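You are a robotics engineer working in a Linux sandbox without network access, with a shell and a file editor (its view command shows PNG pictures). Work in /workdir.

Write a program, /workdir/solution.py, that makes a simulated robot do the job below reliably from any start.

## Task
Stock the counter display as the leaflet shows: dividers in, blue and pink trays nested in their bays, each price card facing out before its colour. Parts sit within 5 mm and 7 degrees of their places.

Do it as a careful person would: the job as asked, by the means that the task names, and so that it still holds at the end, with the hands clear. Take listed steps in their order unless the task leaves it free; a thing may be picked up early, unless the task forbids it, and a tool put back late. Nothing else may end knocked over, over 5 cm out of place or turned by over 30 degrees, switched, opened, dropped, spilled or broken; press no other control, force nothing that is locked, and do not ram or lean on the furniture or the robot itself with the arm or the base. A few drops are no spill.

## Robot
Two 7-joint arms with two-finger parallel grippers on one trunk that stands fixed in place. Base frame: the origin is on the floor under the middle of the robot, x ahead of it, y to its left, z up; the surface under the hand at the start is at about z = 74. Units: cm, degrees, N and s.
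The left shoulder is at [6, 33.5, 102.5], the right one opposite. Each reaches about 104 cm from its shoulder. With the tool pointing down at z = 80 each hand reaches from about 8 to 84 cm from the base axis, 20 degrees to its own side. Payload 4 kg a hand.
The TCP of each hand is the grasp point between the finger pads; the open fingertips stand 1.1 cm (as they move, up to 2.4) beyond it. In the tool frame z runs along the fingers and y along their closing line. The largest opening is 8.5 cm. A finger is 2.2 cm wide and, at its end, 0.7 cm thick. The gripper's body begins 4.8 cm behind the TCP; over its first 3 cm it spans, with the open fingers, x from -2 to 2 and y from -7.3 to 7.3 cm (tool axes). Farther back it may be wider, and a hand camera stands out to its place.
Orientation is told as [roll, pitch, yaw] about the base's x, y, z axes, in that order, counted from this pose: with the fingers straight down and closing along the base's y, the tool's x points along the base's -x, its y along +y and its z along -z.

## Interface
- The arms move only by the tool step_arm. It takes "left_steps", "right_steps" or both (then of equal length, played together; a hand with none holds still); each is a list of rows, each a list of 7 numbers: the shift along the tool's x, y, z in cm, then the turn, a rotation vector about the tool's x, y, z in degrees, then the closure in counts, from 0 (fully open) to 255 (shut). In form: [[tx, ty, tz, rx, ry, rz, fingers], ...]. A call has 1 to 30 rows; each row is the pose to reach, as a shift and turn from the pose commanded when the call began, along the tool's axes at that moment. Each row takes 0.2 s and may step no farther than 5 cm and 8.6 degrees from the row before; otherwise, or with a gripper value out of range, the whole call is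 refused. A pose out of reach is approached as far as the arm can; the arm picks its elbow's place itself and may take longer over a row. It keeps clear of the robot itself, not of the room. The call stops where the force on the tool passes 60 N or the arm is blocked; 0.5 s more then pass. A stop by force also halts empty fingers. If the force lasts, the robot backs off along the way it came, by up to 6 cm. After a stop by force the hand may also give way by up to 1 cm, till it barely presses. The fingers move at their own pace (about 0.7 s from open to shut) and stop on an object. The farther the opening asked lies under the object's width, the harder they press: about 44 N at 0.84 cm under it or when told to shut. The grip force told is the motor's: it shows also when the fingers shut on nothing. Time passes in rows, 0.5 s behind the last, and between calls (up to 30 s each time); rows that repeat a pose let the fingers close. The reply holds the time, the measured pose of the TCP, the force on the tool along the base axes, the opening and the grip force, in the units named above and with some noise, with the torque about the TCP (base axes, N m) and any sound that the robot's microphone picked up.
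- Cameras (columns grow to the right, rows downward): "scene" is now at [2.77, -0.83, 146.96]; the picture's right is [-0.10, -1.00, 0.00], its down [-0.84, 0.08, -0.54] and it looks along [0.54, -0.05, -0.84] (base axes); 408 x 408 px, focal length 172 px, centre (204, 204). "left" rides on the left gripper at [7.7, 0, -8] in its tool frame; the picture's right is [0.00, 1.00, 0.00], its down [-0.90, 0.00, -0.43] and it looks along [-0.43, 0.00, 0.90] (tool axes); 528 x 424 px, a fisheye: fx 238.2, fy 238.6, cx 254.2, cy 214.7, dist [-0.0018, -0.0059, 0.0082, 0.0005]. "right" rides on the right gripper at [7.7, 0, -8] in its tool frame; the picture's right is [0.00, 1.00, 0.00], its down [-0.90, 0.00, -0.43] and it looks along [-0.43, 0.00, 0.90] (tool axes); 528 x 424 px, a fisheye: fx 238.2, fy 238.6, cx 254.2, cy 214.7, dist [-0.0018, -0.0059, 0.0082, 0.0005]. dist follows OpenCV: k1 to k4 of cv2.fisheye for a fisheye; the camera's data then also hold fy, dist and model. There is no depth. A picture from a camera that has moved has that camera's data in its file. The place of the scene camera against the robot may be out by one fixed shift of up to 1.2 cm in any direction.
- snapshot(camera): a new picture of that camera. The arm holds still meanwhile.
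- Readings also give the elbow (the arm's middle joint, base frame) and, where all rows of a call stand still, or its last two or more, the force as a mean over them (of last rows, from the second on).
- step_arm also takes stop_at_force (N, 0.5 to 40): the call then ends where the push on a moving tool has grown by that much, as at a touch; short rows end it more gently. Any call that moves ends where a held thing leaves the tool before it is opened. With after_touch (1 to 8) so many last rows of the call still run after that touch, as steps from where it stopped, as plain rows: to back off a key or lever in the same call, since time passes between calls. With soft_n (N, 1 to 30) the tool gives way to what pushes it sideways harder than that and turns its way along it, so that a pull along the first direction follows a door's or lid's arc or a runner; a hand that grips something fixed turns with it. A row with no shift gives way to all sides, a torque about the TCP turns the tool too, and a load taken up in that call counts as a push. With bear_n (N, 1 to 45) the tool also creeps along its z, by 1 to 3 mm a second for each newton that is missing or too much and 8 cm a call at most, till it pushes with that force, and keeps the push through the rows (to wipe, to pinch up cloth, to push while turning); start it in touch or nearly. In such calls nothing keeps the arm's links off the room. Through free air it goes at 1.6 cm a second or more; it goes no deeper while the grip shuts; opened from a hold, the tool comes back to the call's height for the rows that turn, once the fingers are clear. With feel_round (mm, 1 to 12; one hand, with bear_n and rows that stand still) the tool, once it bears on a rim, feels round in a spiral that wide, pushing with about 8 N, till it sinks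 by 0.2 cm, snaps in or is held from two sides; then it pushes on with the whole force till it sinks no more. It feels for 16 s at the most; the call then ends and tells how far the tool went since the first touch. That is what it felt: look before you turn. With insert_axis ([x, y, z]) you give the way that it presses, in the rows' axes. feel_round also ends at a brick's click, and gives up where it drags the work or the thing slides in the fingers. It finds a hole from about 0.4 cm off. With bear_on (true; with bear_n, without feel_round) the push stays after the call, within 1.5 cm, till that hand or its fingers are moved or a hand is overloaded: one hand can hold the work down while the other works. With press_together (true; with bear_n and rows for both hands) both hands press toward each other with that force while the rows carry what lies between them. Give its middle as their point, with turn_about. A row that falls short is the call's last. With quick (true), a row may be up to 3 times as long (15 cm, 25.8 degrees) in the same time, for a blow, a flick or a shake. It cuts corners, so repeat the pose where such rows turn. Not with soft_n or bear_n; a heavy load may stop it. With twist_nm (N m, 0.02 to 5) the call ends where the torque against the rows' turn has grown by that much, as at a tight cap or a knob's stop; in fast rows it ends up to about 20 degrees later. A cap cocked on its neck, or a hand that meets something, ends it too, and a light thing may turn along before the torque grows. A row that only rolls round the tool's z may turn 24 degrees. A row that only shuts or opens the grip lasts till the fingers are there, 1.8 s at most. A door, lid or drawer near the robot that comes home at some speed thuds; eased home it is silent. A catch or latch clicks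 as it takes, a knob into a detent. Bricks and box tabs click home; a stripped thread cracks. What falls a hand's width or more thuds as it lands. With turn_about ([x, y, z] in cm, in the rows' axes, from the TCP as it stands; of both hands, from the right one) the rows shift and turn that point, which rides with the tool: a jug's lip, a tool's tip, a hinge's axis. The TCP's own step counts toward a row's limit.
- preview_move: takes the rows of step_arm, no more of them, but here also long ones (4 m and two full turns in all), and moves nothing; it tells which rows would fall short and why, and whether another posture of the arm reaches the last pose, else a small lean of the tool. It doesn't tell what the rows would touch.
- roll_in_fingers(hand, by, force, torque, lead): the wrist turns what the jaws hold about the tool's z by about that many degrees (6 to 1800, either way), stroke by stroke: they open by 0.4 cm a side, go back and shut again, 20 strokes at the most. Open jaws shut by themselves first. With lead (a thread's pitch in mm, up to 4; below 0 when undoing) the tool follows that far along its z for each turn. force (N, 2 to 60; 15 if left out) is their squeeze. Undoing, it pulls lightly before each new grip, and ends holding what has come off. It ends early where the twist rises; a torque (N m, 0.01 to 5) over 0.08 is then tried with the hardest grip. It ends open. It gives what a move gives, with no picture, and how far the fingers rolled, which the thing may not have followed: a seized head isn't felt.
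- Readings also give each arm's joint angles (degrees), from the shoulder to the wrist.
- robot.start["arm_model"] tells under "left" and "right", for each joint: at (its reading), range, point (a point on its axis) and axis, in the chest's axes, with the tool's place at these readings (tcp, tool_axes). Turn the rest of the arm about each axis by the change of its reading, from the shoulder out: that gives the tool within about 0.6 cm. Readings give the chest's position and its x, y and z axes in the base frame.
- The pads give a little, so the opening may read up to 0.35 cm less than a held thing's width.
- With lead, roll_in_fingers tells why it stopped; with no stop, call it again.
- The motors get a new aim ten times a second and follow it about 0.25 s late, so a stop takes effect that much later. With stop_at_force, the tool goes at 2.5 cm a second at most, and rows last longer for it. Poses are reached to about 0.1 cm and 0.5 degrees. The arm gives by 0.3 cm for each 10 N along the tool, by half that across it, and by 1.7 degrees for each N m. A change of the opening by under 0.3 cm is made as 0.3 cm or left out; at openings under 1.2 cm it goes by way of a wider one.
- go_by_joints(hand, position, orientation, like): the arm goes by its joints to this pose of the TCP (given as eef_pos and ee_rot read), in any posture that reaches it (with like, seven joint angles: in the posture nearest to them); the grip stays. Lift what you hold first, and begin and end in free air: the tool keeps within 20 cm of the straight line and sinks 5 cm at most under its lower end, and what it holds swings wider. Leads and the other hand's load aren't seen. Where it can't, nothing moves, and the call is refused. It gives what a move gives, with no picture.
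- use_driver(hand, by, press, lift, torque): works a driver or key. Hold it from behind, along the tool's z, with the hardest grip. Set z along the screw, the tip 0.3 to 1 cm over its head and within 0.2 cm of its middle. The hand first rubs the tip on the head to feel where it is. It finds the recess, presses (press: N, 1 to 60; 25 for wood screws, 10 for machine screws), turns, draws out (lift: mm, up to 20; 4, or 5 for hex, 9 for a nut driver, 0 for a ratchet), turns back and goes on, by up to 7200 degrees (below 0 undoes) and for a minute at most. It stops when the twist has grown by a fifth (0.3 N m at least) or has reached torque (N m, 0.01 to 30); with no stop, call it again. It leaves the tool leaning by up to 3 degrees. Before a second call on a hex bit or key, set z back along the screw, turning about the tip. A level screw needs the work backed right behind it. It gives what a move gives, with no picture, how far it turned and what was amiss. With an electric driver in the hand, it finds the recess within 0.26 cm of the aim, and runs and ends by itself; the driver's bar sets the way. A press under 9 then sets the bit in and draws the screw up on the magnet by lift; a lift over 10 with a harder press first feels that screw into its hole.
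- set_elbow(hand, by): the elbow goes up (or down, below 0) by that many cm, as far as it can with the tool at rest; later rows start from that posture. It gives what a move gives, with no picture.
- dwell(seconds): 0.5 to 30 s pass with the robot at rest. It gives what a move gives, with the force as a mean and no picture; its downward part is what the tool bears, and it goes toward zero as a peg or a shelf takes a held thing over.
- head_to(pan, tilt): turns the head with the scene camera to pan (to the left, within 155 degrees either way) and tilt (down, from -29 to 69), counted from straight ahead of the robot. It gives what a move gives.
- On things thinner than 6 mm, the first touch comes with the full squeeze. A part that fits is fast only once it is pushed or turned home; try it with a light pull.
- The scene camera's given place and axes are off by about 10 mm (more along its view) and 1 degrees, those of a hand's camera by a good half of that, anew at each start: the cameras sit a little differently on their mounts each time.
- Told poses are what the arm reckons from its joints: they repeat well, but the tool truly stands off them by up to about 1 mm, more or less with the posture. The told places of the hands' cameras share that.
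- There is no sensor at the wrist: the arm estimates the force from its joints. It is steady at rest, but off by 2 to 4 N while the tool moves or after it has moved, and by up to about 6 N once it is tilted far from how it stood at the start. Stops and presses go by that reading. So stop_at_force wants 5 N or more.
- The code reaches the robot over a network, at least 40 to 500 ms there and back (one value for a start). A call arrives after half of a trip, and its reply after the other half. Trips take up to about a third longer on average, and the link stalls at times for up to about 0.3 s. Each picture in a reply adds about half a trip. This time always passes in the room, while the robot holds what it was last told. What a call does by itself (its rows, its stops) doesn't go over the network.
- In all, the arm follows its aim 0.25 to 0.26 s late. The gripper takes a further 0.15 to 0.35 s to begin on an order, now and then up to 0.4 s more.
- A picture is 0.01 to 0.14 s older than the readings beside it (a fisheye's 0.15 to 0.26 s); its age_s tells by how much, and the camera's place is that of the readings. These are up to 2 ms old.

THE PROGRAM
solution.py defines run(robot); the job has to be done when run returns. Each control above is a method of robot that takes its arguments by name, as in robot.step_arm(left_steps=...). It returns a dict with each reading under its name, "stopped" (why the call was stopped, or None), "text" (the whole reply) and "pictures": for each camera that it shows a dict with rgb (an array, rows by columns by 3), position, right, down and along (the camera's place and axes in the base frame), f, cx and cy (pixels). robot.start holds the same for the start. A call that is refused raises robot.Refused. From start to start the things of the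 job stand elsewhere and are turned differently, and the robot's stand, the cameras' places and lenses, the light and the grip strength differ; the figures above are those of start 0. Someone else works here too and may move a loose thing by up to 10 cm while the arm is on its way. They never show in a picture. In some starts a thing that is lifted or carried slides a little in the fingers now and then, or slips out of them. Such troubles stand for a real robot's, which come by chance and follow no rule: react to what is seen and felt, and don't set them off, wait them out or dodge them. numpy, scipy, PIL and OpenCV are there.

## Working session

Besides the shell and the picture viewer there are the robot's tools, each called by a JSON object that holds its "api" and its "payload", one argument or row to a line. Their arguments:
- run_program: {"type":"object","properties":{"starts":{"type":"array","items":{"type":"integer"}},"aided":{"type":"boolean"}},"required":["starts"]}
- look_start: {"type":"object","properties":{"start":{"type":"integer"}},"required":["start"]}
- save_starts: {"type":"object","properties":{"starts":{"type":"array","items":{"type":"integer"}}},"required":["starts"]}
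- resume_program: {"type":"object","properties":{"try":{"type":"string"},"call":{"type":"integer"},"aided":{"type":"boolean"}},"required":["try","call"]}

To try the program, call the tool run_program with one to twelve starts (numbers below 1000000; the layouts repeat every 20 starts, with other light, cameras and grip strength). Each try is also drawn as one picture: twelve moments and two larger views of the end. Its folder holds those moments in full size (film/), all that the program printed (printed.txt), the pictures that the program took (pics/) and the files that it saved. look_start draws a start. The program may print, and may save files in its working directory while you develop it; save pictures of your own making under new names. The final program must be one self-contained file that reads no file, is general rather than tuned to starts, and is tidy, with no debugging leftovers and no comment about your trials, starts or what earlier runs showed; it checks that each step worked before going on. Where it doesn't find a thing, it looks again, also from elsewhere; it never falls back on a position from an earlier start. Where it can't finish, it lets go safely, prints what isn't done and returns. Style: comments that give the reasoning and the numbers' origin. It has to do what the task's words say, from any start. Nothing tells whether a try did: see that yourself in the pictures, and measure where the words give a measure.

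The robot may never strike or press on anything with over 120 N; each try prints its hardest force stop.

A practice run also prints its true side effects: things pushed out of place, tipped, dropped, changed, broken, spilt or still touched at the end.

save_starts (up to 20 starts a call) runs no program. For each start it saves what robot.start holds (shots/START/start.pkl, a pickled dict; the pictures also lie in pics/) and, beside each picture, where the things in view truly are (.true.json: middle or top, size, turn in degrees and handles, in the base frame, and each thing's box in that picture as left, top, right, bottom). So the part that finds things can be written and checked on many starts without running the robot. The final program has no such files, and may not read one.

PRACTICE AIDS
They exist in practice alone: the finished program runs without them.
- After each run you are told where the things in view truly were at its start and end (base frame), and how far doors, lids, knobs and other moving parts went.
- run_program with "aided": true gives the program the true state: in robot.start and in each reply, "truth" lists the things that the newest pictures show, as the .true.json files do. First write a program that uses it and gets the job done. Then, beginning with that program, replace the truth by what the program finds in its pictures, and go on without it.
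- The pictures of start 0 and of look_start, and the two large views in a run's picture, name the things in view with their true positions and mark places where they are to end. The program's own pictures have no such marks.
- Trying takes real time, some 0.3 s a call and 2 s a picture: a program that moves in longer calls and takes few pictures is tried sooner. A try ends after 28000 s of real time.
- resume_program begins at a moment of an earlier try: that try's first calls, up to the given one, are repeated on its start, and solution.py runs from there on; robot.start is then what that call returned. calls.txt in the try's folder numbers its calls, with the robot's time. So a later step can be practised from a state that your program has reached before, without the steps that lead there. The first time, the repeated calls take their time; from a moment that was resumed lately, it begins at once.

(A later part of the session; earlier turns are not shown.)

```bash
cd /workdir && cat src/g_parts.py src/i_plan.py
```

```text
# ---------------------------------------------------------------- the three kinds of parts

class Grasp:
    """The tool's pose in a part's frame. `give` is how the part yields as the fingers shut; dear grasps come last."""

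    def __init__(self, tool, opening, cost, give=np.eye(4)):
        self.tool, self.opening, self.cost, self.give = tool, opening, cost, give

    def on(self, T):
        return T @ self.give @ self.tool


class Kind:
    """What a kind of part looks like and how it is handled.

    patches     what the search by colour looks for
    stands      height of its origin over the table as it waits
    play        how far it may stand from where it was last seen (3 x cm, 3 x degrees, in its own axes)
    slide       how far it may lie off its grasp, in the tool's axes: flat pads let a plate move only in its own plane
    seated      how far it may lie off its seat once it is let go, in its own axes
    opening     of the fingers, to let go
    mouth       how far over its seat it enters what guides it
    spare       how much higher than planned it may be let go, if it has slid deeper into the fingers
    flip        turns it over within about the same outline
    feel        steps across and along the fingers' faces, to find a slot that it has missed
    """
    slide, seated, spare = (0.8, 0.02, 0.8, 0.05, 6, 0.05), (0.4, 0.4, 0.3, 3, 3, 3), 0.25
    feel = [(across, 0) for across in (0, 0, 0.12, -0.12, 0.25, -0.25)]     # a divider's slots leave 2 mm to either side


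class Divider(Kind):
    name, opening, mouth, stands = "divider", 1.8, RAIL - DECK, 0.0
    turns, yaws, play = (0, 180), range(0, 180, 3), (0.8, 0.4, 0.04, 0.2, 0.1, 2)
    seated = (0.2, 0.2, 0.3, 0.3, 3, 1)         # its foot keeps it upright, and its slots keep it in line
    flip, lying = pose((0, 0, 5), (180, 0, 0)), pose((0, 0, 0.9), (90, 0, 0))

    def __init__(self):
        self.shape, self.patches = divider_shape(), [("grey", 4.7, 9, 0.3), ("grey", 0.2, 7.5, 0.9)]
        # By its faces, 3 cm deep.
        self.grasps = [Grasp(flat(0, 0, 0, side) @ tool_pose((shift, 0, 4.4), 0, lean), 1.8, abs(shift) / 3 + abs(lean) / 15)
                       for side in (0, 180) for shift in (0, -3, 3, -6, 6) for lean in (0, -15, 15, -30, 30)]
        # Close beside another one, there is only room for fingers that are barely open.
        self.grasps += [Grasp(flat(0, 0, 0, side) @ tool_pose((shift, 0, 4.4), 0, lean), 1.0, 4 + abs(shift) / 3 + abs(lean) / 15)
                        for side in (0, 180) for shift in (0, -3, 3) for lean in (0, -20, 20)]
        # Close beside the display or a tray, only the top 1.1 cm stand free.
        self.grasps += [Grasp(flat(0, 0, 0, side) @ tool_pose((0, 0, 3.9), 0, lean) @ pose((0, 0, -2.4)), 1.2, 6 + abs(lean) / 15)
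                        for side in (0, 180) for lean in (0, -15, 15)]
        # Fallen on its side, by the half of its foot that then stands up, 0.65 cm deep.
        self.grasps += [Grasp(flat(0, 0, 0, side) @ inv(self.lying) @ tool_pose((shift, -0.1, 3.55), yaw), 1.8, abs(shift))
                        for side in (0, 180) for shift in (0, -3, 3) for yaw in (0, 180)]


class Tray(Kind):
    opening, mouth, stands, spare = 2.0, 5.0, 0.0, 0.7
    turns, yaws, play = (0, 180), range(0, 180, 4), (0.6, 0.6, 0.04, 0.2, 0.2, 3)
    slide = (0.8, 0.05, 0.8, 1.5, 6, 0.7)       # held by one wall, it sags by 2 degrees
    flip = pose((0, 0, 7.1), (180, 0, 0))

    def __init__(self, tint):
        self.name, self.shape, self.patches = tint + " tray", tray_shape(tint), [(tint, 3.6, 7.7, 5.2)]
        # By the middle of a wall, along its slope, 1.6 cm deep. The bays seldom leave room beside the long walls.
        walls = [flat(0, 0, 0, turn) @ pose((-half, 0, 3.55), (0, -28, 0))
                 for turn, half in ((0, 7.65), (180, 7.65), (90, 5.15), (270, 5.15))]
        self.grasps = [Grasp(wall @ tool_pose((0, 0, 0.8), side, lean), 2.0, abs(lean) / 12 + 2 * (number > 1))
                       for number, wall in enumerate(walls) for side in (-90, 90) for lean in (0, -10, 10, -20, 20, -32, 32)]


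class Card(Kind):
    opening, mouth, stands = 1.3, RAIL - CHANNEL_FLOOR, 0.8
    turns, play, flip = (0,), (0.2, 0.5, 0.05, 0.3, 3, 2), pose((0, 0, 4.6), (180, 0, 0))
    feel = [(0, 0), (0, 0), *itertools.product((0.1, -0.1), (0.2, -0.2))]       # its guides leave 1.4 and 2.8 mm

    def __init__(self, tint):
        self.name, self.shape, self.tint = tint + " card", card_shape(tint), tint
        # By its faces, 1.4 cm deep. Its slot lets it tip by some 8 degrees, which helps at the end of the reach.
        self.grasps = [Grasp(tool_pose((0, 0, 5.6), side, lean), 1.5 + abs(tip) / 12, abs(lean) / 15 + abs(tip) / 2,
                             pose((0, 0, 0.6), (0, tip, 0)) @ pose((0, 0, -0.6)))
                       for side in (-90, 90) for lean in (0, -15, 15, -30, 30) for tip in (0, -4, 4, -7, 7, -10, 10, -13, 13)]


class Part(Body):
    def __init__(self, kind, T):
        super().__init__(kind.shape, T, kind.name)
        self.kind, self.place, self.tried, self.ledge = kind, None, [], None

    def lies(self):
        """Whether it is over 45 degrees from upright."""
        return self.T[2, 2] < 0.7


class Place:
    """Where a part is to go, in the display's frame.

    `drop` is how far it may slide home by itself, where the fingers have no room to take it all the way.
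    """

    def __init__(self, kind, seat, drop=0.3, lead=0.0):
        self.kind, self.seat, self.drop, self.lead = kind, seat, drop, lead


def leaflet_steps():
    """The places in the leaflet's order: three dividers, blue and pink trays by turns (four and three), two cards."""
    divider, trays = Divider(), {tint: Tray(tint) for tint in BAYS}
    return [*(Place(divider, flat(0, y, DECK)) for y in SLOTS),
            *(Place(trays[tint], flat(0, BAYS[tint], DECK + k // 2 * NEST), *((2.6, 0.55) if k > 1 else ()))
              for k, tint in zip(range(7), itertools.cycle(BAYS))),
            *(Place(Card(tint), flat(CHANNEL_X, y, CHANNEL_FLOOR), 1.4) for tint, y in BAYS.items())]


# ---------------------------------------------------------------- choosing what to take, and how

CARRY = 7.0                 # a carried part passes this far over the table: 2 cm over any loose thing
BACK = pose((0, 0, -7))     # from a grasp to where the fingers are clear and the camera sees the part
TIPS, TIPS_APART = pose((0, 0, -2.35)), 2.5         # from the fingertips to the TCP, at the opening used for pushing
OVERHANG = 1.8              # of a card at the table's edge: the fingers take 1.4 cm of it, and it would fall at 2.3
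SHOWINGS = ((-19, 0), (-13, 26))        # where a card is shown: before the display, or else toward the hand's own side
# Distance, turn and lean of the hand that watches, the best view first; the last ones look under a hand that leans its way.
POSTS = [*itertools.product((27, 32, 38, 44), (87, 70, 105), (33, 20)), *itertools.product((38, 44), (87, 70), (45,))]


class Move:
    """A part to be brought to a place by an arm; `start` and `seat` are the part's poses before and after."""

    def __init__(self, part, place, arm, grasp, start, seat):
        self.part, self.place, self.arm, self.grasp, self.start, self.seat = part, place, arm, grasp, start, seat
        self.cost, self.showing = 0.0, SHOWINGS[0]


class Stroke:
    """Two fingertips press on a part at the tool pose `touch` and make a level `motion`, which should leave it at `goal`."""

    def __init__(self, part, arm, touch, motion, goal):
        self.part, self.arm, self.goal = part, arm, goal
        self.course = [raised(touch, 8), touch, motion @ touch, raised(motion @ touch, 11)]


class Planner(Survey):

    def lifts(self, T, grasp):
        """The tool's poses as it lifts a part from pose T: along the part's own height, as out of a slot, if that is upright."""
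        tool, rise = T @ grasp, max(CARRY - (T[2, 3] - self.table), 3.0)
        if tool[2, 2] < -0.3:
            return [T @ pose((0, 0, rise)) @ grasp if T[2, 2] > 0.9 else raised(tool, rise)]
        # A level hand, at the table's corner, rises by over half its width and swings the wrist out round the shoulder.
        swung = flat(*tool[:3, 3] + (14, 0, 11), -65 - bearing(tool[:3, 2])) @ shifted(tool, -tool[:3, 3])
        return [raised(tool, 11), swung]

    def before(self, seat, ahead, height):
        """A pose over a seat and toward the robot: a divider's seat is only 1.5 mm from the header."""
        return shifted(seat, self.display.T[:3, :3] @ (-ahead, 0, height))

    def stops(self, move):
        """Where the part stops on its way; at the first stop it is measured in the fingers.

        A card is shown to the other hand over the bare table, since at its place it would be white before the light
        wall; it leans back by 20 degrees, since an upright face in the shade is as dark as the table.
        """
        over = self.before(move.seat, 2.5, max(move.part.kind.mouth + 2, CARRY - move.place.seat[2, 3]))
        (x, y), side = move.showing, move.arm.side
        shown = self.display.T @ flat(x, y * side, CARRY, 90 * side) @ pose(turn=(0, 20, 0))
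        return [shown, over] if move.part.kind in self.cards else [over]

    def taking(self, grasp, T):
        """The tool's poses before a part at pose T, on it, and with the part lifted."""
        return [grasp.on(T) @ BACK, grasp.on(T), *self.lifts(T @ grasp.give, grasp.tool)]

    def placing(self, move, grasp):
        """The tool's poses at the stops, at the seat, and drawn back from there."""
        return [T @ grasp for T in (*self.stops(move), move.seat, move.seat @ grasp @ BACK @ inv(grasp))]

    def posts(self, arm, held, poses):
        """Poses from which the free hand sees a part held at pose `held` from the side, clear of the holding arm's poses.

        The holding hand's own camera sees a divider or a card only edge-on, and little of a tray.
        """
        helper, course = self.other(arm), [poses[0], *(T for a, b in zip(poses, poses[1:]) for T in line(a, b, 5, 15))]
        for distance, turn, lean in POSTS:
            T = helper.drawn_in(aimed(apply(held, (0, 0, 1)), distance, heading(self.display.T) - turn * helper.side, lean), 2.7)
            if helper.strain([T]) < np.inf and self.arm_gaps(arm, course, T).min() > 2.5:
                yield T

    def release_height(self, move, tool, spare=0.0):
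        """How far over `tool` the fingers have to stay to keep 1 mm from the things round the seat as they open."""
        heights = np.arange(0, move.place.drop + spare + 0.05, 0.1)
        poses = [raised(tool, height) for height in heights]
        gaps = [self.hand_gaps(move.arm, poses, opening, [move.part]) for opening in (0.3, 0.9, move.part.kind.opening)]
        clear = np.min(gaps, 0) > 0.1
        return heights[clear.argmax()] if clear.any() else None

    def effort(self, arm, poses):
        if self.arm_gaps(arm, poses, self.aside(self.other(arm))).min() < 1:
            return np.inf
        return arm.strain(poses) + norm(poses[1][:3, 3] - arm.shoulder) / 40

    def takings(self, part, T):
        """(T, arm, grasp, cost) for each way to take the part at pose T; room and reach to spare make it cheap."""
        for arm, grasp in itertools.product(self.arms, part.kind.grasps):
            before, at, *_ = poses = self.taking(grasp, T)
            cost = grasp.cost + self.effort(arm, poses)
            if cost < np.inf and apply(T @ grasp.give - T, part.shape.middle)[2] > -0.1:    # it cannot give downward
                gap = self.hand_gaps(arm, [at, *line(at, before, 2)], grasp.opening, [part]).min()
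                if gap > 0.15:
                    yield T, arm, grasp, cost + 2 / (gap + 0.3)

    def moves(self, part, place, takings):
        """The takings that also do at the place, cheapest first."""
        moves = []
        for (start, arm, grasp, cost), turn in itertools.product(takings, part.kind.turns):
            move = Move(part, place, arm, grasp, start, self.display.T @ place.seat @ flat(0, 0, 0, turn))
            goal = move.seat @ grasp.tool
            if place in self.places and goal[:3, 2] @ self.display.T[:3, 0] < -0.1:     # it would lean over the header
                continue
            move.cost = cost + self.effort(arm, self.placing(move, grasp.tool))
            drop = self.release_height(move, goal) if move.cost < np.inf else None
            if drop is not None:
                move.cost += drop + sum((hand is arm) * (1 + (hold is grasp)) for hand, hold in part.tried)
                moves.append(move)
        return sorted(moves, key=lambda move: move.cost)

    def approach(self, arm, opening, course):
        """Gets the arms ready. Returns a clear way to the first pose from where the arm can follow the others, or None."""
        self.rest(self.other(arm))
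        arm.raise_elbow()
        arm.asked = opening
        try:
            return self.way_to(arm, course[0], then=course[1:])
        except NoWay:
            return None

    def workable(self, move, detour):
        """Whether the arm has a clear way to the part and on to the place, and can be watched there.

        With `detour` the part is carried by way of the arm's resting place. Sets where a card is shown.
        """
        arm, taking, card = move.arm, self.taking(move.grasp, move.start), move.part.kind in self.cards
        if detour:
            self.rest_both()
        approach = self.approach(arm, move.grasp.opening, taking)
        if not approach:
            return False
        lead = [*approach.sketch(), *taking[1:]]
        if detour and not arm.reaches(lead):
            return False
        lead, joints, start = ([], arm.joints, arm.sent) if detour else (lead, approach.joints, taking[-1])
        for move.showing in SHOWINGS[:None if card else 1]:
            stop, *onward = poses = self.placing(move, move.grasp.tool)
            posts = self.posts(arm, self.stops(move)[0], [stop] if card else poses)
            if move.place in self.places and next(posts, None) is None:
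                continue
            ways = self.ways(arm, joints, start, stop, move.part, move.grasp.tool, onward)
            if any(arm.reaches([*lead, *way.sketch(), *onward]) for way in itertools.islice(ways, 3)):
                return True
        return False

    def first_move(self, moves):
        """The cheapest workable move, if any. A detour comes last: it lets the wrist unwind, but lifts the part high."""
        moves = sorted(moves, key=lambda move: move.cost)
        return next((move for detour in (False, True) for move in moves if self.workable(move, detour)), None)

    def room_round(self, part, poses):
        """For each pose of a part, its distance from the other things, the table's edges and the walls."""
        outlines = carried(np.asarray(poses), part.shape.outline)
        x, y, _ = apply(inv(self.top.T), outlines).T
        return np.minimum(self.gaps(outlines, 0, [part, self.top]), np.min([x, 70 - x, -y, y + 134], (0, 1)))

    def free_spots(self, part):
        """Places on the table, 3.5 cm from everything else, where the part could be set down."""
        attitude = Divider.lying if isinstance(part.kind, Divider) and part.lies() else np.eye(4)
        spots = np.array([flat(x, y, 0, yaw) @ attitude
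                          for x in range(-23, 22, 4) for y in range(-60, 61, 4) for yaw in range(0, 180, 45)])
        return [Place(part.kind, spot) for spot in spots[self.room_round(part, self.display.T @ spots) > 3.5]]

    def shunt(self, part, place):
        """A move of a part to a spot from where it can be brought to the place, or, without a place, just out of the way."""
        takings, moves = list(self.takings(part, part.T)), []
        spots = self.free_spots(part) if takings else []
        for spot in spots[::1 + len(spots) // 25]:
            onward = self.moves(part, place, self.takings(part, self.display.T @ spot.seat)) if place else []
            for move in self.moves(part, spot, takings)[:2] if onward or not place else []:
                move.cost += onward[0].cost if place else 0
                moves.append(move)
        return self.first_move(sorted(moves, key=lambda move: move.cost)[:10])

    def first_stroke(self, part, choices):
        """The cheapest stroke for which the hand has room, reach and a way, if any; a choice is (touch, motion, goal, cost)."""
        found = []
        for arm, (touch, motion, goal, cost) in itertools.product(self.arms, choices):
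            stroke = Stroke(part, arm, touch, motion, goal)
            poses = [T for a, b in zip(stroke.course, stroke.course[1:]) for T in line(a, b, 4, 20)]
            cost += self.effort(arm, poses) + RANDOM.uniform(0, 0.5)        # so that one that fails is not just repeated
            if cost < np.inf and self.hand_gaps(arm, poses, TIPS_APART, [part, self.top]).min() > 0.15:
                found.append((cost, stroke))
        strokes = [stroke for _, stroke in sorted(found, key=lambda entry: entry[0])[:20]]
        return next((stroke for stroke in strokes if self.approach(stroke.arm, TIPS_APART, stroke.course)), None)

    def rake(self, divider):
        """A divider that lies or leans stands up like a rake when the raised edge of its foot is drawn out and pressed down.

        That edge swings on a radius of 1.8 cm; the fingers go three quarters of its way, so as not to slide off it.
        """
        edge = apply(divider.T, (0, 0.9 * np.sign(divider.T[2, 1]), 0.1))
        if edge[2] > self.table + 2.3 or abs(divider.T[2, 1]) < 0.3:       # its foot is not on the table, or not on edge
            return None
        out, way = flat(*edge, bearing(-divider.T[:3, 2])), 1.3 * (1 - divider.T[2, 2])
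        goal, motion = out @ flat(way - 0.9, 0, self.table - edge[2], 90), pose(way * out[:3, 0])
        # The fingers stand 0.55 cm off centre and lean away, to leave room for the plate as it comes up.
        return self.first_stroke(divider, [(out @ pose((0.55, along, 0), (0, 10, 0)) @ tool_pose((0, 0, 0), yaw) @ TIPS, motion,
                                            goal, abs(along) / 4) for along in (0, -2, 2, -4, 4) for yaw in (0, 180)])

    def nudge(self, divider):
        """A divider that lies flat too close to something is slid 4 cm by its plate, to where it has more room."""
        if abs(divider.T[2, 1]) < 0.9:
            return None
        plate = flat(*apply(divider.T, (0, 0.15 * np.sign(divider.T[2, 1]), 2.8)), heading(divider.T))
        motions = np.array([pose(4 * flat(0, 0, 0, way)[:3, 0]) for way in range(0, 360, 30)])
        now, *rooms = self.room_round(divider, [divider.T, *(motions @ divider.T)]).clip(None, 6)
        return self.first_stroke(divider, [(plate @ tool_pose((0, 0, 0), yaw) @ TIPS, motion, motion @ divider.T,
                                            (yaw % 180 == 0) - room)
                                           for motion, room in zip(motions, rooms) if room > max(now + 0.5, 1)
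                                           for yaw in range(0, 360, 90)])

    def ledge(self, card, place):
        """A pose at the table's free corner where the card's top overhangs, and a level hand can take it by its faces."""
        face = np.sign(card.T[2, 0])
        spots = [self.top.T @ flat(x, y, 0.08, yaw) @ pose((OVERHANG - 4.6, 0, 0), (0, 90, 0)) @ flat(0, 0, 0, 90 + 90 * face)
                 for away in range(5, 26, 4) for x, y, yaw in ((0, -away, 180), (away, 0, 90))]
        move = self.first_move([move for T in spots for move in self.moves(card, place, self.takings(card, T))[:8]])
        return move and move.start

    def next_corner(self, card, goal):
        """Where a card that slides to a point heads first: on the shortest way, in legs of 35 cm, that stays 5 cm from things."""
        grid = apply(self.top.T, [(x, y, 0) for x in range(9, 50, 8) for y in range(-129, 0, 8)])
        nodes = np.vstack([card.middle(), goal, grid]) * [1, 1, 0] + [0, 0, self.table + 0.1]
        legs = nodes[:, None] - nodes
        points = nodes + np.linspace(0, 1, 12)[:, None, None, None] * legs
        crowding = (5 - self.gaps(points.reshape(-1, 1, 3), 0, [card, self.top])).clip(0).reshape(points.shape[:3]).mean(0)
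        depth = (points[..., 0].mean(0) - self.top.T[0, 3]) / 30        # the hands reach the table's front best
        costs = (norm(legs, axis=-1) * (1 + 10 * crowding + depth ** 2) + 10) * (norm(legs, axis=-1) < 35)
        return nodes[dijkstra(costs, indices=1, return_predecessors=True)[1][0]]

    def drag(self, card, place):
        """A lying card cannot be pinched off the table, so it is slid to the ledge: first to 4 cm before it, then out."""
        if card.ledge is None or card.miss(card.ledge)[0] < 0.2:        # if it is there already, this one has not served
            card.ledge = self.ledge(card, place)
        if card.ledge is None:
            return None
        here, there = (flat(*apply(T, card.shape.middle), bearing(T[:3, 2])) for T in (card.T, card.ledge))
        off, propped = inv(there) @ here, card.middle()[2] > self.table + 0.4
        turn, corner = -heading(off), there[:3, 3]
        if not (-6 < off[0, 3] < 1 and abs(off[1, 3]) < 2 and abs(turn) < 20):
            corner = self.next_corner(card, apply(there, (-4, 0, 0)))
            turn = np.clip(turn, -100, 100) * (self.gaps(here[None, None, :3, 3], 0, [card, self.top])[0] > 3.8)
        shift = (corner - here[:3, 3]) * [1, 1, 0]
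        shift *= 4 / max(norm(shift), 4) if propped else 1.0      # it will drop from under the fingers
        motions = {share: shifted(here, share * shift) @ flat(0, 0, 0, share * turn) @ inv(here) for share in (1, 0.6, 0.3)}
        # The fingers give way along their closing line, so that had best lie across the stroke.
        askew = {yaw: abs((here @ flat(0, 0, 0, yaw))[:3, 1] @ unit(shift)) for yaw in range(0, 360, 45)}
        # The hand leans, so that the tips bear with one edge, 1 cm off their middle: that gives them a definite contact.
        return self.first_stroke(card, [(here @ tool_pose((-0.8, 0, 0.08), yaw, lean) @ pose((-np.sign(lean), 0, 0)) @ TIPS,
                                         motion, motion @ card.T, abs(lean) / 4 + 10 * (1 - share) + 2 * askew[yaw])
                                        for share, motion in motions.items() for yaw in askew for lean in (-6, 6, -20, 20)])

    def options(self, place):
        """What can be done toward filling the place, the most direct first; a fallen part may lie in the way, so it leads.

        An option that is not open comes as None.
        """
        loose = self.loose(place.kind)
        for parts in ([part for part in loose if self.fallen(part)], loose):
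            direct = [move for part in parts for move in self.moves(part, place, self.takings(part, part.T))]
            yield self.first_move(sorted(direct, key=lambda move: move.cost)[:30])
            for part in parts:
                if part.kind in self.cards:
                    yield self.drag(part, place) if self.fallen(part) else None
                elif isinstance(part.kind, Divider) and self.fallen(part):
                    yield self.rake(part)
                    yield self.shunt(part, None if part.lies() else place)
                    yield self.nudge(part)
                else:
                    yield self.shunt(part, place)
        for other in self.loose():      # a neighbour may leave the fingers no room
            if other.kind not in self.cards and any(0 < norm(other.middle() - part.middle()) < 18 for part in loose):
                yield self.shunt(other, None)

    def choose(self, place):
        """The first option that is open, with the arms as they stand or else from a plain posture."""
        for afresh in (False, True):
            if afresh:
                self.rest_both(afresh)
            for step in self.options(place):
                if step:
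                    return step
        raise Trouble("no %s can be taken" % place.kind.name)
```

```bash
cd /workdir && cat src/h_survey.py src/f_room.py
```

```text
# ---------------------------------------------------------------- looking at the table

STEADY = [0.04] * 3 + [0.05] * 3        # scatter of a hand camera's pose from one posture to the next
OVERVIEWS = [((30, 16, 90), (55, 42, 35), (62, 30, 160), (32, 45, 180)),        # x, y and yaw for the left hand
             ((45, 10, 200), (68, 18, 120), (45, 55, 90), (28, 32, 40))]
BLOCK_PLAY = (0.8, 0.8, 0.03, 0.05, 0.05, 5)
TUMBLE_PLAY = (1, 0.5, 0.5, 12, 4, 4)       # pictures tell least about a slide along, and a roll about, the long axis
DOUBTFUL, FOUND, SURE = 0.35, 0.65, 0.85        # shares of a part's edges that pictures confirm; true fits mostly reach 0.8


def steady(views):
    return [Free(STEADY, [view]) for view in views]


class Survey(Room):
    """Finds the things and keeps track of them."""

    def __init__(self, robot):
        super().__init__(robot)
        self.places = leaflet_steps()
        self.kinds = list(dict.fromkeys(place.kind for place in self.places))
        self.cards = [kind for kind in self.kinds if isinstance(kind, Card)]
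        self.display, self.lost = None, []

    def parts(self, kind=None):
        return [body for body in self.bodies if isinstance(body, Part) and kind in (None, body.kind)]

    def loose(self, kind=None):
        return [part for part in self.parts(kind) if not part.place]

    def fallen(self, part):
        """Whether a part is tilted (by over 14 degrees) or rests on something."""
        return part.T[2, 2] < 0.97 or abs(part.T[2, 3] - self.table - part.kind.stands) > 0.6

    def missing(self, kind):
        return sum(place.kind is kind for place in self.places) - len(self.parts(kind))

    def look(self, arm):
        view = arm.look()
        view.hiding = [each.gripper() for each in self.arms]
        return view

    def look_from(self, arm, poses):
        """Pictures from those of the poses that the arm has a clear way to."""
        views = []
        for T in poses:
            try:
                self.travel(arm, arm.drawn_in(T, 2.7))
                views.append(self.look(arm))
            except NoWay:
                continue
        return views

    def aside(self, arm):
        """Where an idle hand leaves the display and most of the table to the other one."""
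        middle = self.display.T[1, 3] if self.display else 0.0
        return tool_pose((30, arm.side * max(44, 45 + arm.side * middle), HIGH), 120 * arm.side)

    def rest(self, arm, load=None, afresh=False):
        """Takes a hand aside. The joints drift from path to path, so there the arm is unwound if need be, or if asked."""
        aside, grasp = self.aside(arm), load and inv(load.T) @ arm.tool
        try:
            if norm(six(inv(aside) @ arm.tool)) > 2:
                self.travel(arm, aside, load)
        except NoWay:
            afresh = True
        if afresh or arm.wound(65):
            arm.unwind(aside)
            if load:
                arm.track(load, grasp)

    def rest_both(self, afresh=False):
        """From their resting places the arms have the most ways open."""
        for arm in self.arms:
            self.rest(arm, afresh=afresh)

    def overview(self, stops):
        views = []
        for arm in self.arms:
            arm.asked = 8.5
            if arm.wound(90):
                self.rest(arm)
            views += self.look_from(arm, [tool_pose((x, y * arm.side, HIGH), yaw * arm.side) for x, y, yaw in stops])
        return views

    def nearer(self, point):
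        """The hand that is nearer to a point; the other one makes room."""
        arm = min(self.arms, key=lambda each: norm(point - each.shoulder))
        self.rest(self.other(arm))
        return arm

    def close_ups(self, point, distance=30, turns=(-75, 75, 180), lean=0):
        """Pictures of a spot from several sides."""
        arm = self.nearer(point)
        arm.asked = 8.5
        outward = bearing(point - arm.shoulder)
        return self.look_from(arm, [aimed(point, distance, outward + turn, lean) for turn in turns])

    def calibrate(self, views):
        """Finds the display's pose and the true mounts of both hand cameras (up to 1.6 cm off) in one fit.

        Returns for each hand the share of the display's edges that a typical view of it confirms.
        """
        mounts = [Free((0.5, 0.5, 0.9, 0.6, 0.6, 0.6), [view for view in views if view.arm is arm]) for arm in self.arms]
        for arm, mount in zip(self.arms, mounts):
            mount.value = six(arm.mount)
        stand = Free((1.5, 1.5, 0.1, 0.01, 0.01, 4), [self.display])
        stand.value[2] = self.display.T[2, 3] - self.table
        fit(views, [self.display], [], [*mounts, stand, *steady(views)], (20, 8, 3))
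        shares = [np.median([agreement([view], self.display, []) for view in mount.things] or 0) for mount in mounts]
        for arm, mount in zip(self.arms, mounts):
            arm.mount = pose(mount.value[:3], mount.value[3:])
        for view in views:
            view.T = view.told @ view.arm.mount
        return shares

    def find_display(self):
        """Finds the display from above, then pictures it from all sides for the calibration. Returns all views."""
        views = []
        for stops in OVERVIEWS:
            views += self.overview(stops)
            for _, T in candidates(views, [("grey", DECK, 9.8, 14.5)], self.table, range(-88, 89, 4))[:1]:
                self.display = Body(DISPLAY, T, "display")
            if self.display and max(self.calibrate(views)) > 0.5:
                break
        else:
            raise Trouble("the display was not found")
        self.top = Body(TOP, self.display.T @ flat(-29, 70, 0), "table")        # roughly; it is fitted later
        self.bodies = [self.display, self.top, Body(STAND, np.eye(4), "stand")]
        # Turning about the fingers shows the camera's offset across them, a leaning view the offset along them.
        for yaws in ((290, 200, 110, 20), (245, 155, 65), (270, 180, 90, 0)):
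            x, y, z = self.display.T[:3, 3]
            for arm in self.arms:
                views += self.look_from(arm, [aimed((x - 3, y, z + 3), 34, 270 * arm.side, 33),
                                              *(tool_pose((x - 2, y, z + 18), yaw * arm.side) for yaw in yaws)])
                self.rest(arm)
            if min(self.calibrate(views)) > 0.75:
                self.table = self.display.T[2, 3]
                return views
        raise Trouble("the cameras could not be calibrated")

    def find_fixtures(self, views):
        """Finds the table's edges, and the leaflet and the carton, which only have to be kept clear of."""
        self.top.T[2, 3] = self.table
        fit(views, [self.top], self.bodies, [Free((2, 2, 0.01, 0.01, 0.01, 1), [self.top])], (20, 8, 3))
        behind, yaws = ((self.display.T[0, 3] + 12, TABLE_AREA[0][1]), TABLE_AREA[1]), range(-20, 21, 2)
        for _, T in candidates(views, [("any", 0.3, 4, 21)], self.table, yaws, behind, ((0, 1), (0, -1), (-1, 0)))[:1]:
            leaflet = Body(LEAFLET, T, "leaflet")
            fit(views, [leaflet], self.bodies, [Free((1, 1, 0.01, 0.01, 0.01, 3), [leaflet])], (8, 4))
            self.bodies.append(leaflet)
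        top = [("any", 0.3, 7, 9.5), ("wood", 11, 7, 9.5)]
        for _, T in candidates(views, top, self.table, yaws[::2], behind, ((0, 1), (-1, 0)))[:1]:
            self.bodies.append(Body(CARTON, T, "carton"))

    def refit(self, body, views, play, reaches=(8, 4, 3)):
        """Fits one body to the views. Returns the share of its edges that they confirm."""
        fit(views, [body], self.bodies, [Free(play, [body]), *steady(views)], reaches)
        for view in views:
            view.T = view.told @ view.arm.mount
        return agreement(views, body, self.bodies)

    def spots(self, views, patches, yaws, near=None):
        """Likely poses for a thing, on the whole table or near a pose, and over 1.5 cm from what is known."""
        x, y = (self.display.T if near is None else near)[:2, 3]
        area = ((x - 31, x + 31), (y - 66, y + 66)) if near is None else ((x - 8, x + 8), (y - 8, y + 8))
        found = candidates(views, patches, self.table, yaws, area)
        return (T for _, T in found if self.gaps(apply(T, [[(0, 0, 1)]]), 1.5, [self.top])[0] > 0)

    def tinted(self, card, views, side, height):
        """How much of its tint a card shows across this height on its face (side -1) or its back; 0.15 if that is unseen."""
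        points = apply(card.T, [(0.1 * side, y, height + z) for y in (-2, -1, 0, 1, 2) for z in (-0.35, 0, 0.35)])
        facing = [view for view in views if side * unit(view.T[:3, 3] - points[7]) @ card.T[:3, 0] > 0.1]
        return tint_map(facing, card.kind.tint, points[None]).mean() if facing else 0.15

    def faces_out(self, card, views):
        """Whether the card is the right way round: its back has its tint all over, its face only at the top."""
        return self.tinted(card, views, -1, 2.35) < self.tinted(card, views, 1, 2.35)

    def head_lead(self, card, views):
        """Positive if the card's face shows its coloured band at the top, negative if at the bottom, 0 if it is unseen."""
        return self.tinted(card, views, -1, 3.95) - self.tinted(card, views, -1, 0.65)

    def sunk(self, part):
        """How deep a part reaches into the table or the display's deck; the deck's outer 5 mm are left out."""
        points = apply(inv(self.display.T) @ part.T, part.shape.outline)
        return max(0.0, (DECK * (abs(points[:, :2]) < (9.1, 14.0)).all(1) - points[:, 2]).max())

    def confirm(self, part, views, play, reaches=(8, 4, 3)):
        """Like refit, but halves the share if the fit has ended on another part (nested trays are 0.6 cm apart) or
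        has sunk in, which would hide the edges that do not agree."""
        share = self.refit(part, views, play, reaches)
        gaps = [abs(other.middle() - part.middle()) for other in self.parts(part.kind) if other is not part]
        return share / 2 if any((gap < (1.5, 1.5, 0.35)).all() for gap in gaps) or self.sunk(part) > 0.4 else share

    def find(self, kind, views, guesses):
        """Adds parts of this kind at those guesses that the views confirm; a doubtful one gets a closer look."""
        for T in itertools.islice(guesses, 8):
            part, nearest = Part(kind, T), sorted(views, key=lambda view: norm((view.T - T)[:3, 3]))[:8]
            share = self.confirm(part, nearest, kind.play)
            if isinstance(kind, Card) and not self.faces_out(part, nearest):
                part.T = part.T @ flat(0, 0, 0, 180)
                share = self.confirm(part, nearest, kind.play)
            if DOUBTFUL < share < FOUND:
                share = self.confirm(part, self.close_ups(part.middle(), 27, (-50, 50, 130)), kind.play) + 0.1
            if share > FOUND:
                self.bodies.append(part)
            if not self.missing(kind):
                return

    def find_cards(self, views):
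        """The cards are too small to be found from high up, so their wooden block is sought and pictured closely."""
        self.bodies = [body for body in self.bodies if body.shape is not BLOCK]
        wood, yaws = [("wood", 2, 3.8, 3.8)], range(-45, 45, 6)
        for spot in itertools.islice(self.spots(views, wood, yaws), 3):
            close = self.close_ups(apply(spot, (0, 0, 3)), 25)
            blocks = [Body(BLOCK, T @ flat(0, 0, 0, turn), "block")
                      for T in itertools.islice(self.spots(close, wood, yaws, spot), 1) for turn in (-6, 6, 84, 96)]
            shares = [self.refit(block, close, BLOCK_PLAY, (12, 6, 3)) for block in blocks]
            if max(shares, default=0) > DOUBTFUL:
                block = blocks[np.argmax(shares)]
                self.bodies.append(block)
                for T in (block.T @ flat(x, 0, Card.stands) for x in (-2.5, 2.5)):
                    band = apply(T, [[(0, y, z) for y in (-2, -1, 0, 1, 2) for z in (3.6, 4.0, 4.4)]])
                    for kind in self.cards:
                        if self.missing(kind) and tint_map(close, kind.tint, band).mean() > 0.04:
                            self.find(kind, close, [T])
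                return

    def find_all(self, views):
        """Looks for every part that is not known, and again from other places if some are still missing."""
        for stops in (None, *OVERVIEWS[::-1]):
            if stops and any(self.missing(kind) for kind in self.kinds):
                views = self.overview(stops)
            for kind in self.kinds:
                if kind not in self.cards and self.missing(kind):
                    self.find(kind, views, self.spots(views, kind.patches, kind.yaws))
            if any(self.missing(kind) for kind in self.cards):
                self.find_cards(views)

    def hone(self, part, views, T):
        """Fits a part in any attitude, from pose T and, while in doubt, from round the best fit. Returns the share.

        Narrow and wide searches take turns, since a wide one can also stray from a good guess.
        """
        share, middle = 0.0, part.shape.middle
        for tries, guess in enumerate([*np.zeros((2, 6)), *RANDOM.normal(size=(10, 6)) * TUMBLE_PLAY]):
            part.T = T @ pose(middle + guess[:3], guess[3:]) @ pose(-middle)
            part.T = raised(part.T, self.sunk(part))
            found = self.confirm(part, views, TUMBLE_PLAY, (12, 6, 3) if tries % 2 else (5, 5, 4, 3))
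            if found > share:
                share, T = found, part.T
            if share > SURE or (share < DOUBTFUL and tries > 2):
                break
        part.T = T
        return share

    def still_there(self, part, views):
        """Whether the views confirm a part, which is refitted if so. A fallen one has near misses, so it must fit well."""
        last = part.T
        if self.fallen(part):
            found = self.hone(part, views, last) > SURE
        else:
            found = self.confirm(part, views, part.kind.play, (12, 6, 3)) > FOUND
        part.T = part.T if found else last
        return found

    def locate(self, part, views):
        """Adds a part that has come to rest in any attitude near its last pose, if the best of several fits finds it."""
        last, fits = part.T, []
        for by_colour in (True, False, True, True):
            guess = tumbled(views, part.shape, self.bodies, np.array([*last[:2, 3], self.table])) if by_colour else last
            fits.append((self.hone(part, views, guess), part.T))
            fits.append((self.hone(part, views, part.T @ part.kind.flip), part.T))
            if max(share for share, _ in fits) > SURE:
                break
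        share, part.T = max(fits, key=lambda entry: entry[0])
        if share > DOUBTFUL:
            views = [*self.close_ups(part.middle(), 25, (-50, 50, 130)), *views]
            share = self.hone(part, views, part.T)
        if share < FOUND:
            part.T = last
            return
        if part.kind in self.cards:
            if not self.faces_out(part, views):
                part.T = part.T @ flat(0, 0, 0, 180)
            # A card that lies face down is taken to have toppled about its lower edge; that is checked once it is held.
            if self.head_lead(part, views) + 0.02 * part.T[:3, 1] @ last[:3, 1] < 0:
                part.T = part.T @ part.kind.flip
            self.refit(part, views, TUMBLE_PLAY)
        self.bodies.append(part)

    def review(self, point):
        """Looks a spot over. What is no longer there is sought nearby in any attitude, then upright on the whole table."""
        point = np.array([*point[:2], self.table + 3])
        views = self.close_ups(point, 30, RANDOM.uniform(-20, 20) + np.array([-75, 75, 180]))
        near = [body for body in self.bodies if norm(body.middle() - point) < 18]
        for part in self.loose():
            if part in near and not self.still_there(part, views):
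                self.bodies.remove(part)
                self.lost.append(part)
        if any(body.shape is BLOCK and self.refit(body, views, BLOCK_PLAY) < DOUBTFUL for body in near):
            self.find_cards(views)
        for part in self.lost * min(len(self.lost), 2):     # one that lies against another fits better once that is known
            if self.missing(part.kind) and part not in self.bodies:
                self.locate(part, views)
        self.find_all(views)
        self.lost = [part for part in self.lost if self.missing(part.kind) and part not in self.bodies]
        self.rest_both()


# ---------------------------------------------------------------- paths that keep clear

class Way:
    """A path up to a height, across and down again."""

    def __init__(self, arm, start, goal, height, spin, bow):
        above = [arm.drawn_in(raised(T, height - T[2, 3])) if height > T[2, 3] else T for T in (start, goal)]
        self.legs = [(start, above[0], 0, (0, 0, 0))] * (above[0] is not start) + [(*above, spin, bow)]
        self.legs += [(above[1], goal, 0, (0, 0, 0))] * (above[1] is not goal)

    def poses(self, pace=1.0):
        """At pace 1 the rows are 3.5 cm and 8 degrees long, a little within what step_arm allows."""
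        return [T for a, b, spin, bow in self.legs for T in line(a, b, 3.5 * pace, 8 * pace, spin, bow)]

    def sketch(self):
        """Few and long rows, for a preview."""
        return self.poses(7)


class Room:
    """The two arms and the things known to be on the table."""

    def __init__(self, robot):
        self.arms = [Arm(robot, "left"), Arm(robot, "right")]
        self.table = TABLE          # refined once the display has been measured
        self.bodies, self.top = [], None        # `top` is the table, as one of the bodies

    def other(self, arm):
        return self.arms[arm is self.arms[0]]

    def gaps(self, points, radii, ignore=()):
        """For each pose's spheres, the least distance to the table and the things on it."""
        gap = np.full(points.shape[:-1], np.inf)
        for body in self.bodies:
            if body not in ignore:
                local = apply(inv(body.T), points)
                for hull in body.shape.hulls:
                    gap = np.minimum(gap, (local @ hull.planes[:, :3].T + hull.planes[:, 3]).max(-1))
        return (gap - radii).min(1)

    def hand_gaps(self, arm, poses, opening, ignore=(), elbows=None):
        return self.gaps(*arm.spheres(np.asarray(poses), opening, elbows), ignore)

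    def arm_gaps(self, arm, poses, other_pose, elbows=None):
        """For each pose, the distance between the two arms, less 2 cm for elbows that have swung."""
        points, radii = arm.spheres(np.asarray(poses), 3.0, elbows)
        others, other_radii = self.other(arm).spheres(other_pose[None], 8.5)
        return (norm(points[:, :, None] - others[0], axis=-1) - radii[:, None] - other_radii).min((1, 2)) - 2

    def ways(self, arm, joints, start, goal, load=None, grasp=None, then=()):
        """Ways within the joints' range that keep 2 cm from everything (less only close to tight ends), the plainest first.

        `grasp` is the pose of the tool in the frame of the load; `then` are poses to go on to in straight lines.
        """
        opening, held = (max(arm.asked, 2.0), []) if load is None else (0.5, [load])

        def room_at(poses, elbows=None):
            gaps = np.minimum(self.hand_gaps(arm, poses, opening, held, elbows),
                              self.arm_gaps(arm, poses, self.other(arm).tool, elbows))
            for body in held:
                gaps = np.minimum(gaps, self.gaps(carried(poses @ inv(grasp), body.shape.outline), 0, held))
            return gaps

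        # A hand that is wide open goes only to look, and needs no tight end.
        if self.hand_gaps(arm, [goal], opening, held)[0] < (1.5 if opening > 8 else 0):
            return
        ends, low = room_at(np.array([start, goal])), min(start[2, 3], goal[2, 3])
        turn = wrap(yaw_and_tilt(goal)[0] - yaw_and_tilt(start)[0])
        onward = [T for a, b in zip([goal, *then], then) for T in line(a, b, 2)]
        # Joint 7 takes most of a turn about the vertical, and the shoulder up to 90 degrees.
        spins = [spin for spin in (0, 360, -360) if abs(joints[6] - arm.side * (turn + spin)) < 265]
        bows = [(0, 0, 0), (-10, 0, 0), (10, 0, 0), (0, 12 * arm.side, 0), (-20, 0, 0)]
        if held and isinstance(load.kind, Card):
            # A card could not be got out of a tray again, so it keeps to the bare strip 10 cm from the table's edge.
            bows.insert(0, (np.clip(self.top.T[0, 3] + 10 - (start + goal)[0, 3] / 2, -12, 12), 0, 0))
        for bow in bows:
            found = []
            # The lowest clear way and a high one are offered: height changes how the wrist winds.
            for spin, rises in itertools.product(spins, ((0, 2, 4, 6, 9, 13), (18, 24, 30))):
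                for rise in rises:
                    way = Way(arm, start, goal, low + rise, spin, bow)
                    fine = np.array(way.poses(0.6))
                    course = arm.follow(joints, [*fine, *onward])
                    near = [gap - 0.2 + 0.4 * norm(fine[:, :3, 3] - T[:3, 3], axis=1) for gap, T in zip(ends, (start, goal))]
                    if course and (room_at(fine, course[1][:len(fine)]) > np.minimum(2.0, np.minimum(*near))).all():
                        way.joints = course[0]
                        found.append((course[2] + len(fine) / 15 + rise / 6, way))
                        break
            yield from (way for _, way in sorted(found, key=lambda entry: entry[0]))

    def way_to(self, arm, goal, load=None, grasp=None, then=()):
        """The first clear way from here that the robot's own preview confirms."""
        for way in itertools.islice(self.ways(arm, arm.joints, arm.sent, goal, load, grasp, then), 6):
            if arm.reaches(way.sketch()):
                return way
        raise NoWay("no clear way for the %s hand" % arm.name)

    def travel(self, arm, goal, load=None, then=()):
        """Moves along a clear way and rests for two rows, since a picture is up to 0.26 s old.

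        Where a row falls short all the same, or the arm halts to keep clear of the robot, a new way is planned from there.
        """
        grasp = None if load is None else inv(load.T) @ arm.tool
        for as_planned in (load is not None, False, False):
            if not as_planned:
                arm.raise_elbow()
            try:
                way = self.way_to(arm, goal, load, grasp, then)
            except NoWay:
                if as_planned:
                    continue
                raise
            done = arm.play(way.poses(), hold=2)
            if load is not None:
                arm.track(load, grasp)
            if done:
                return
            if arm.stopped and "robot's body" not in arm.stopped:
                break
        raise Trouble("the %s hand did not get through" % arm.name)
```

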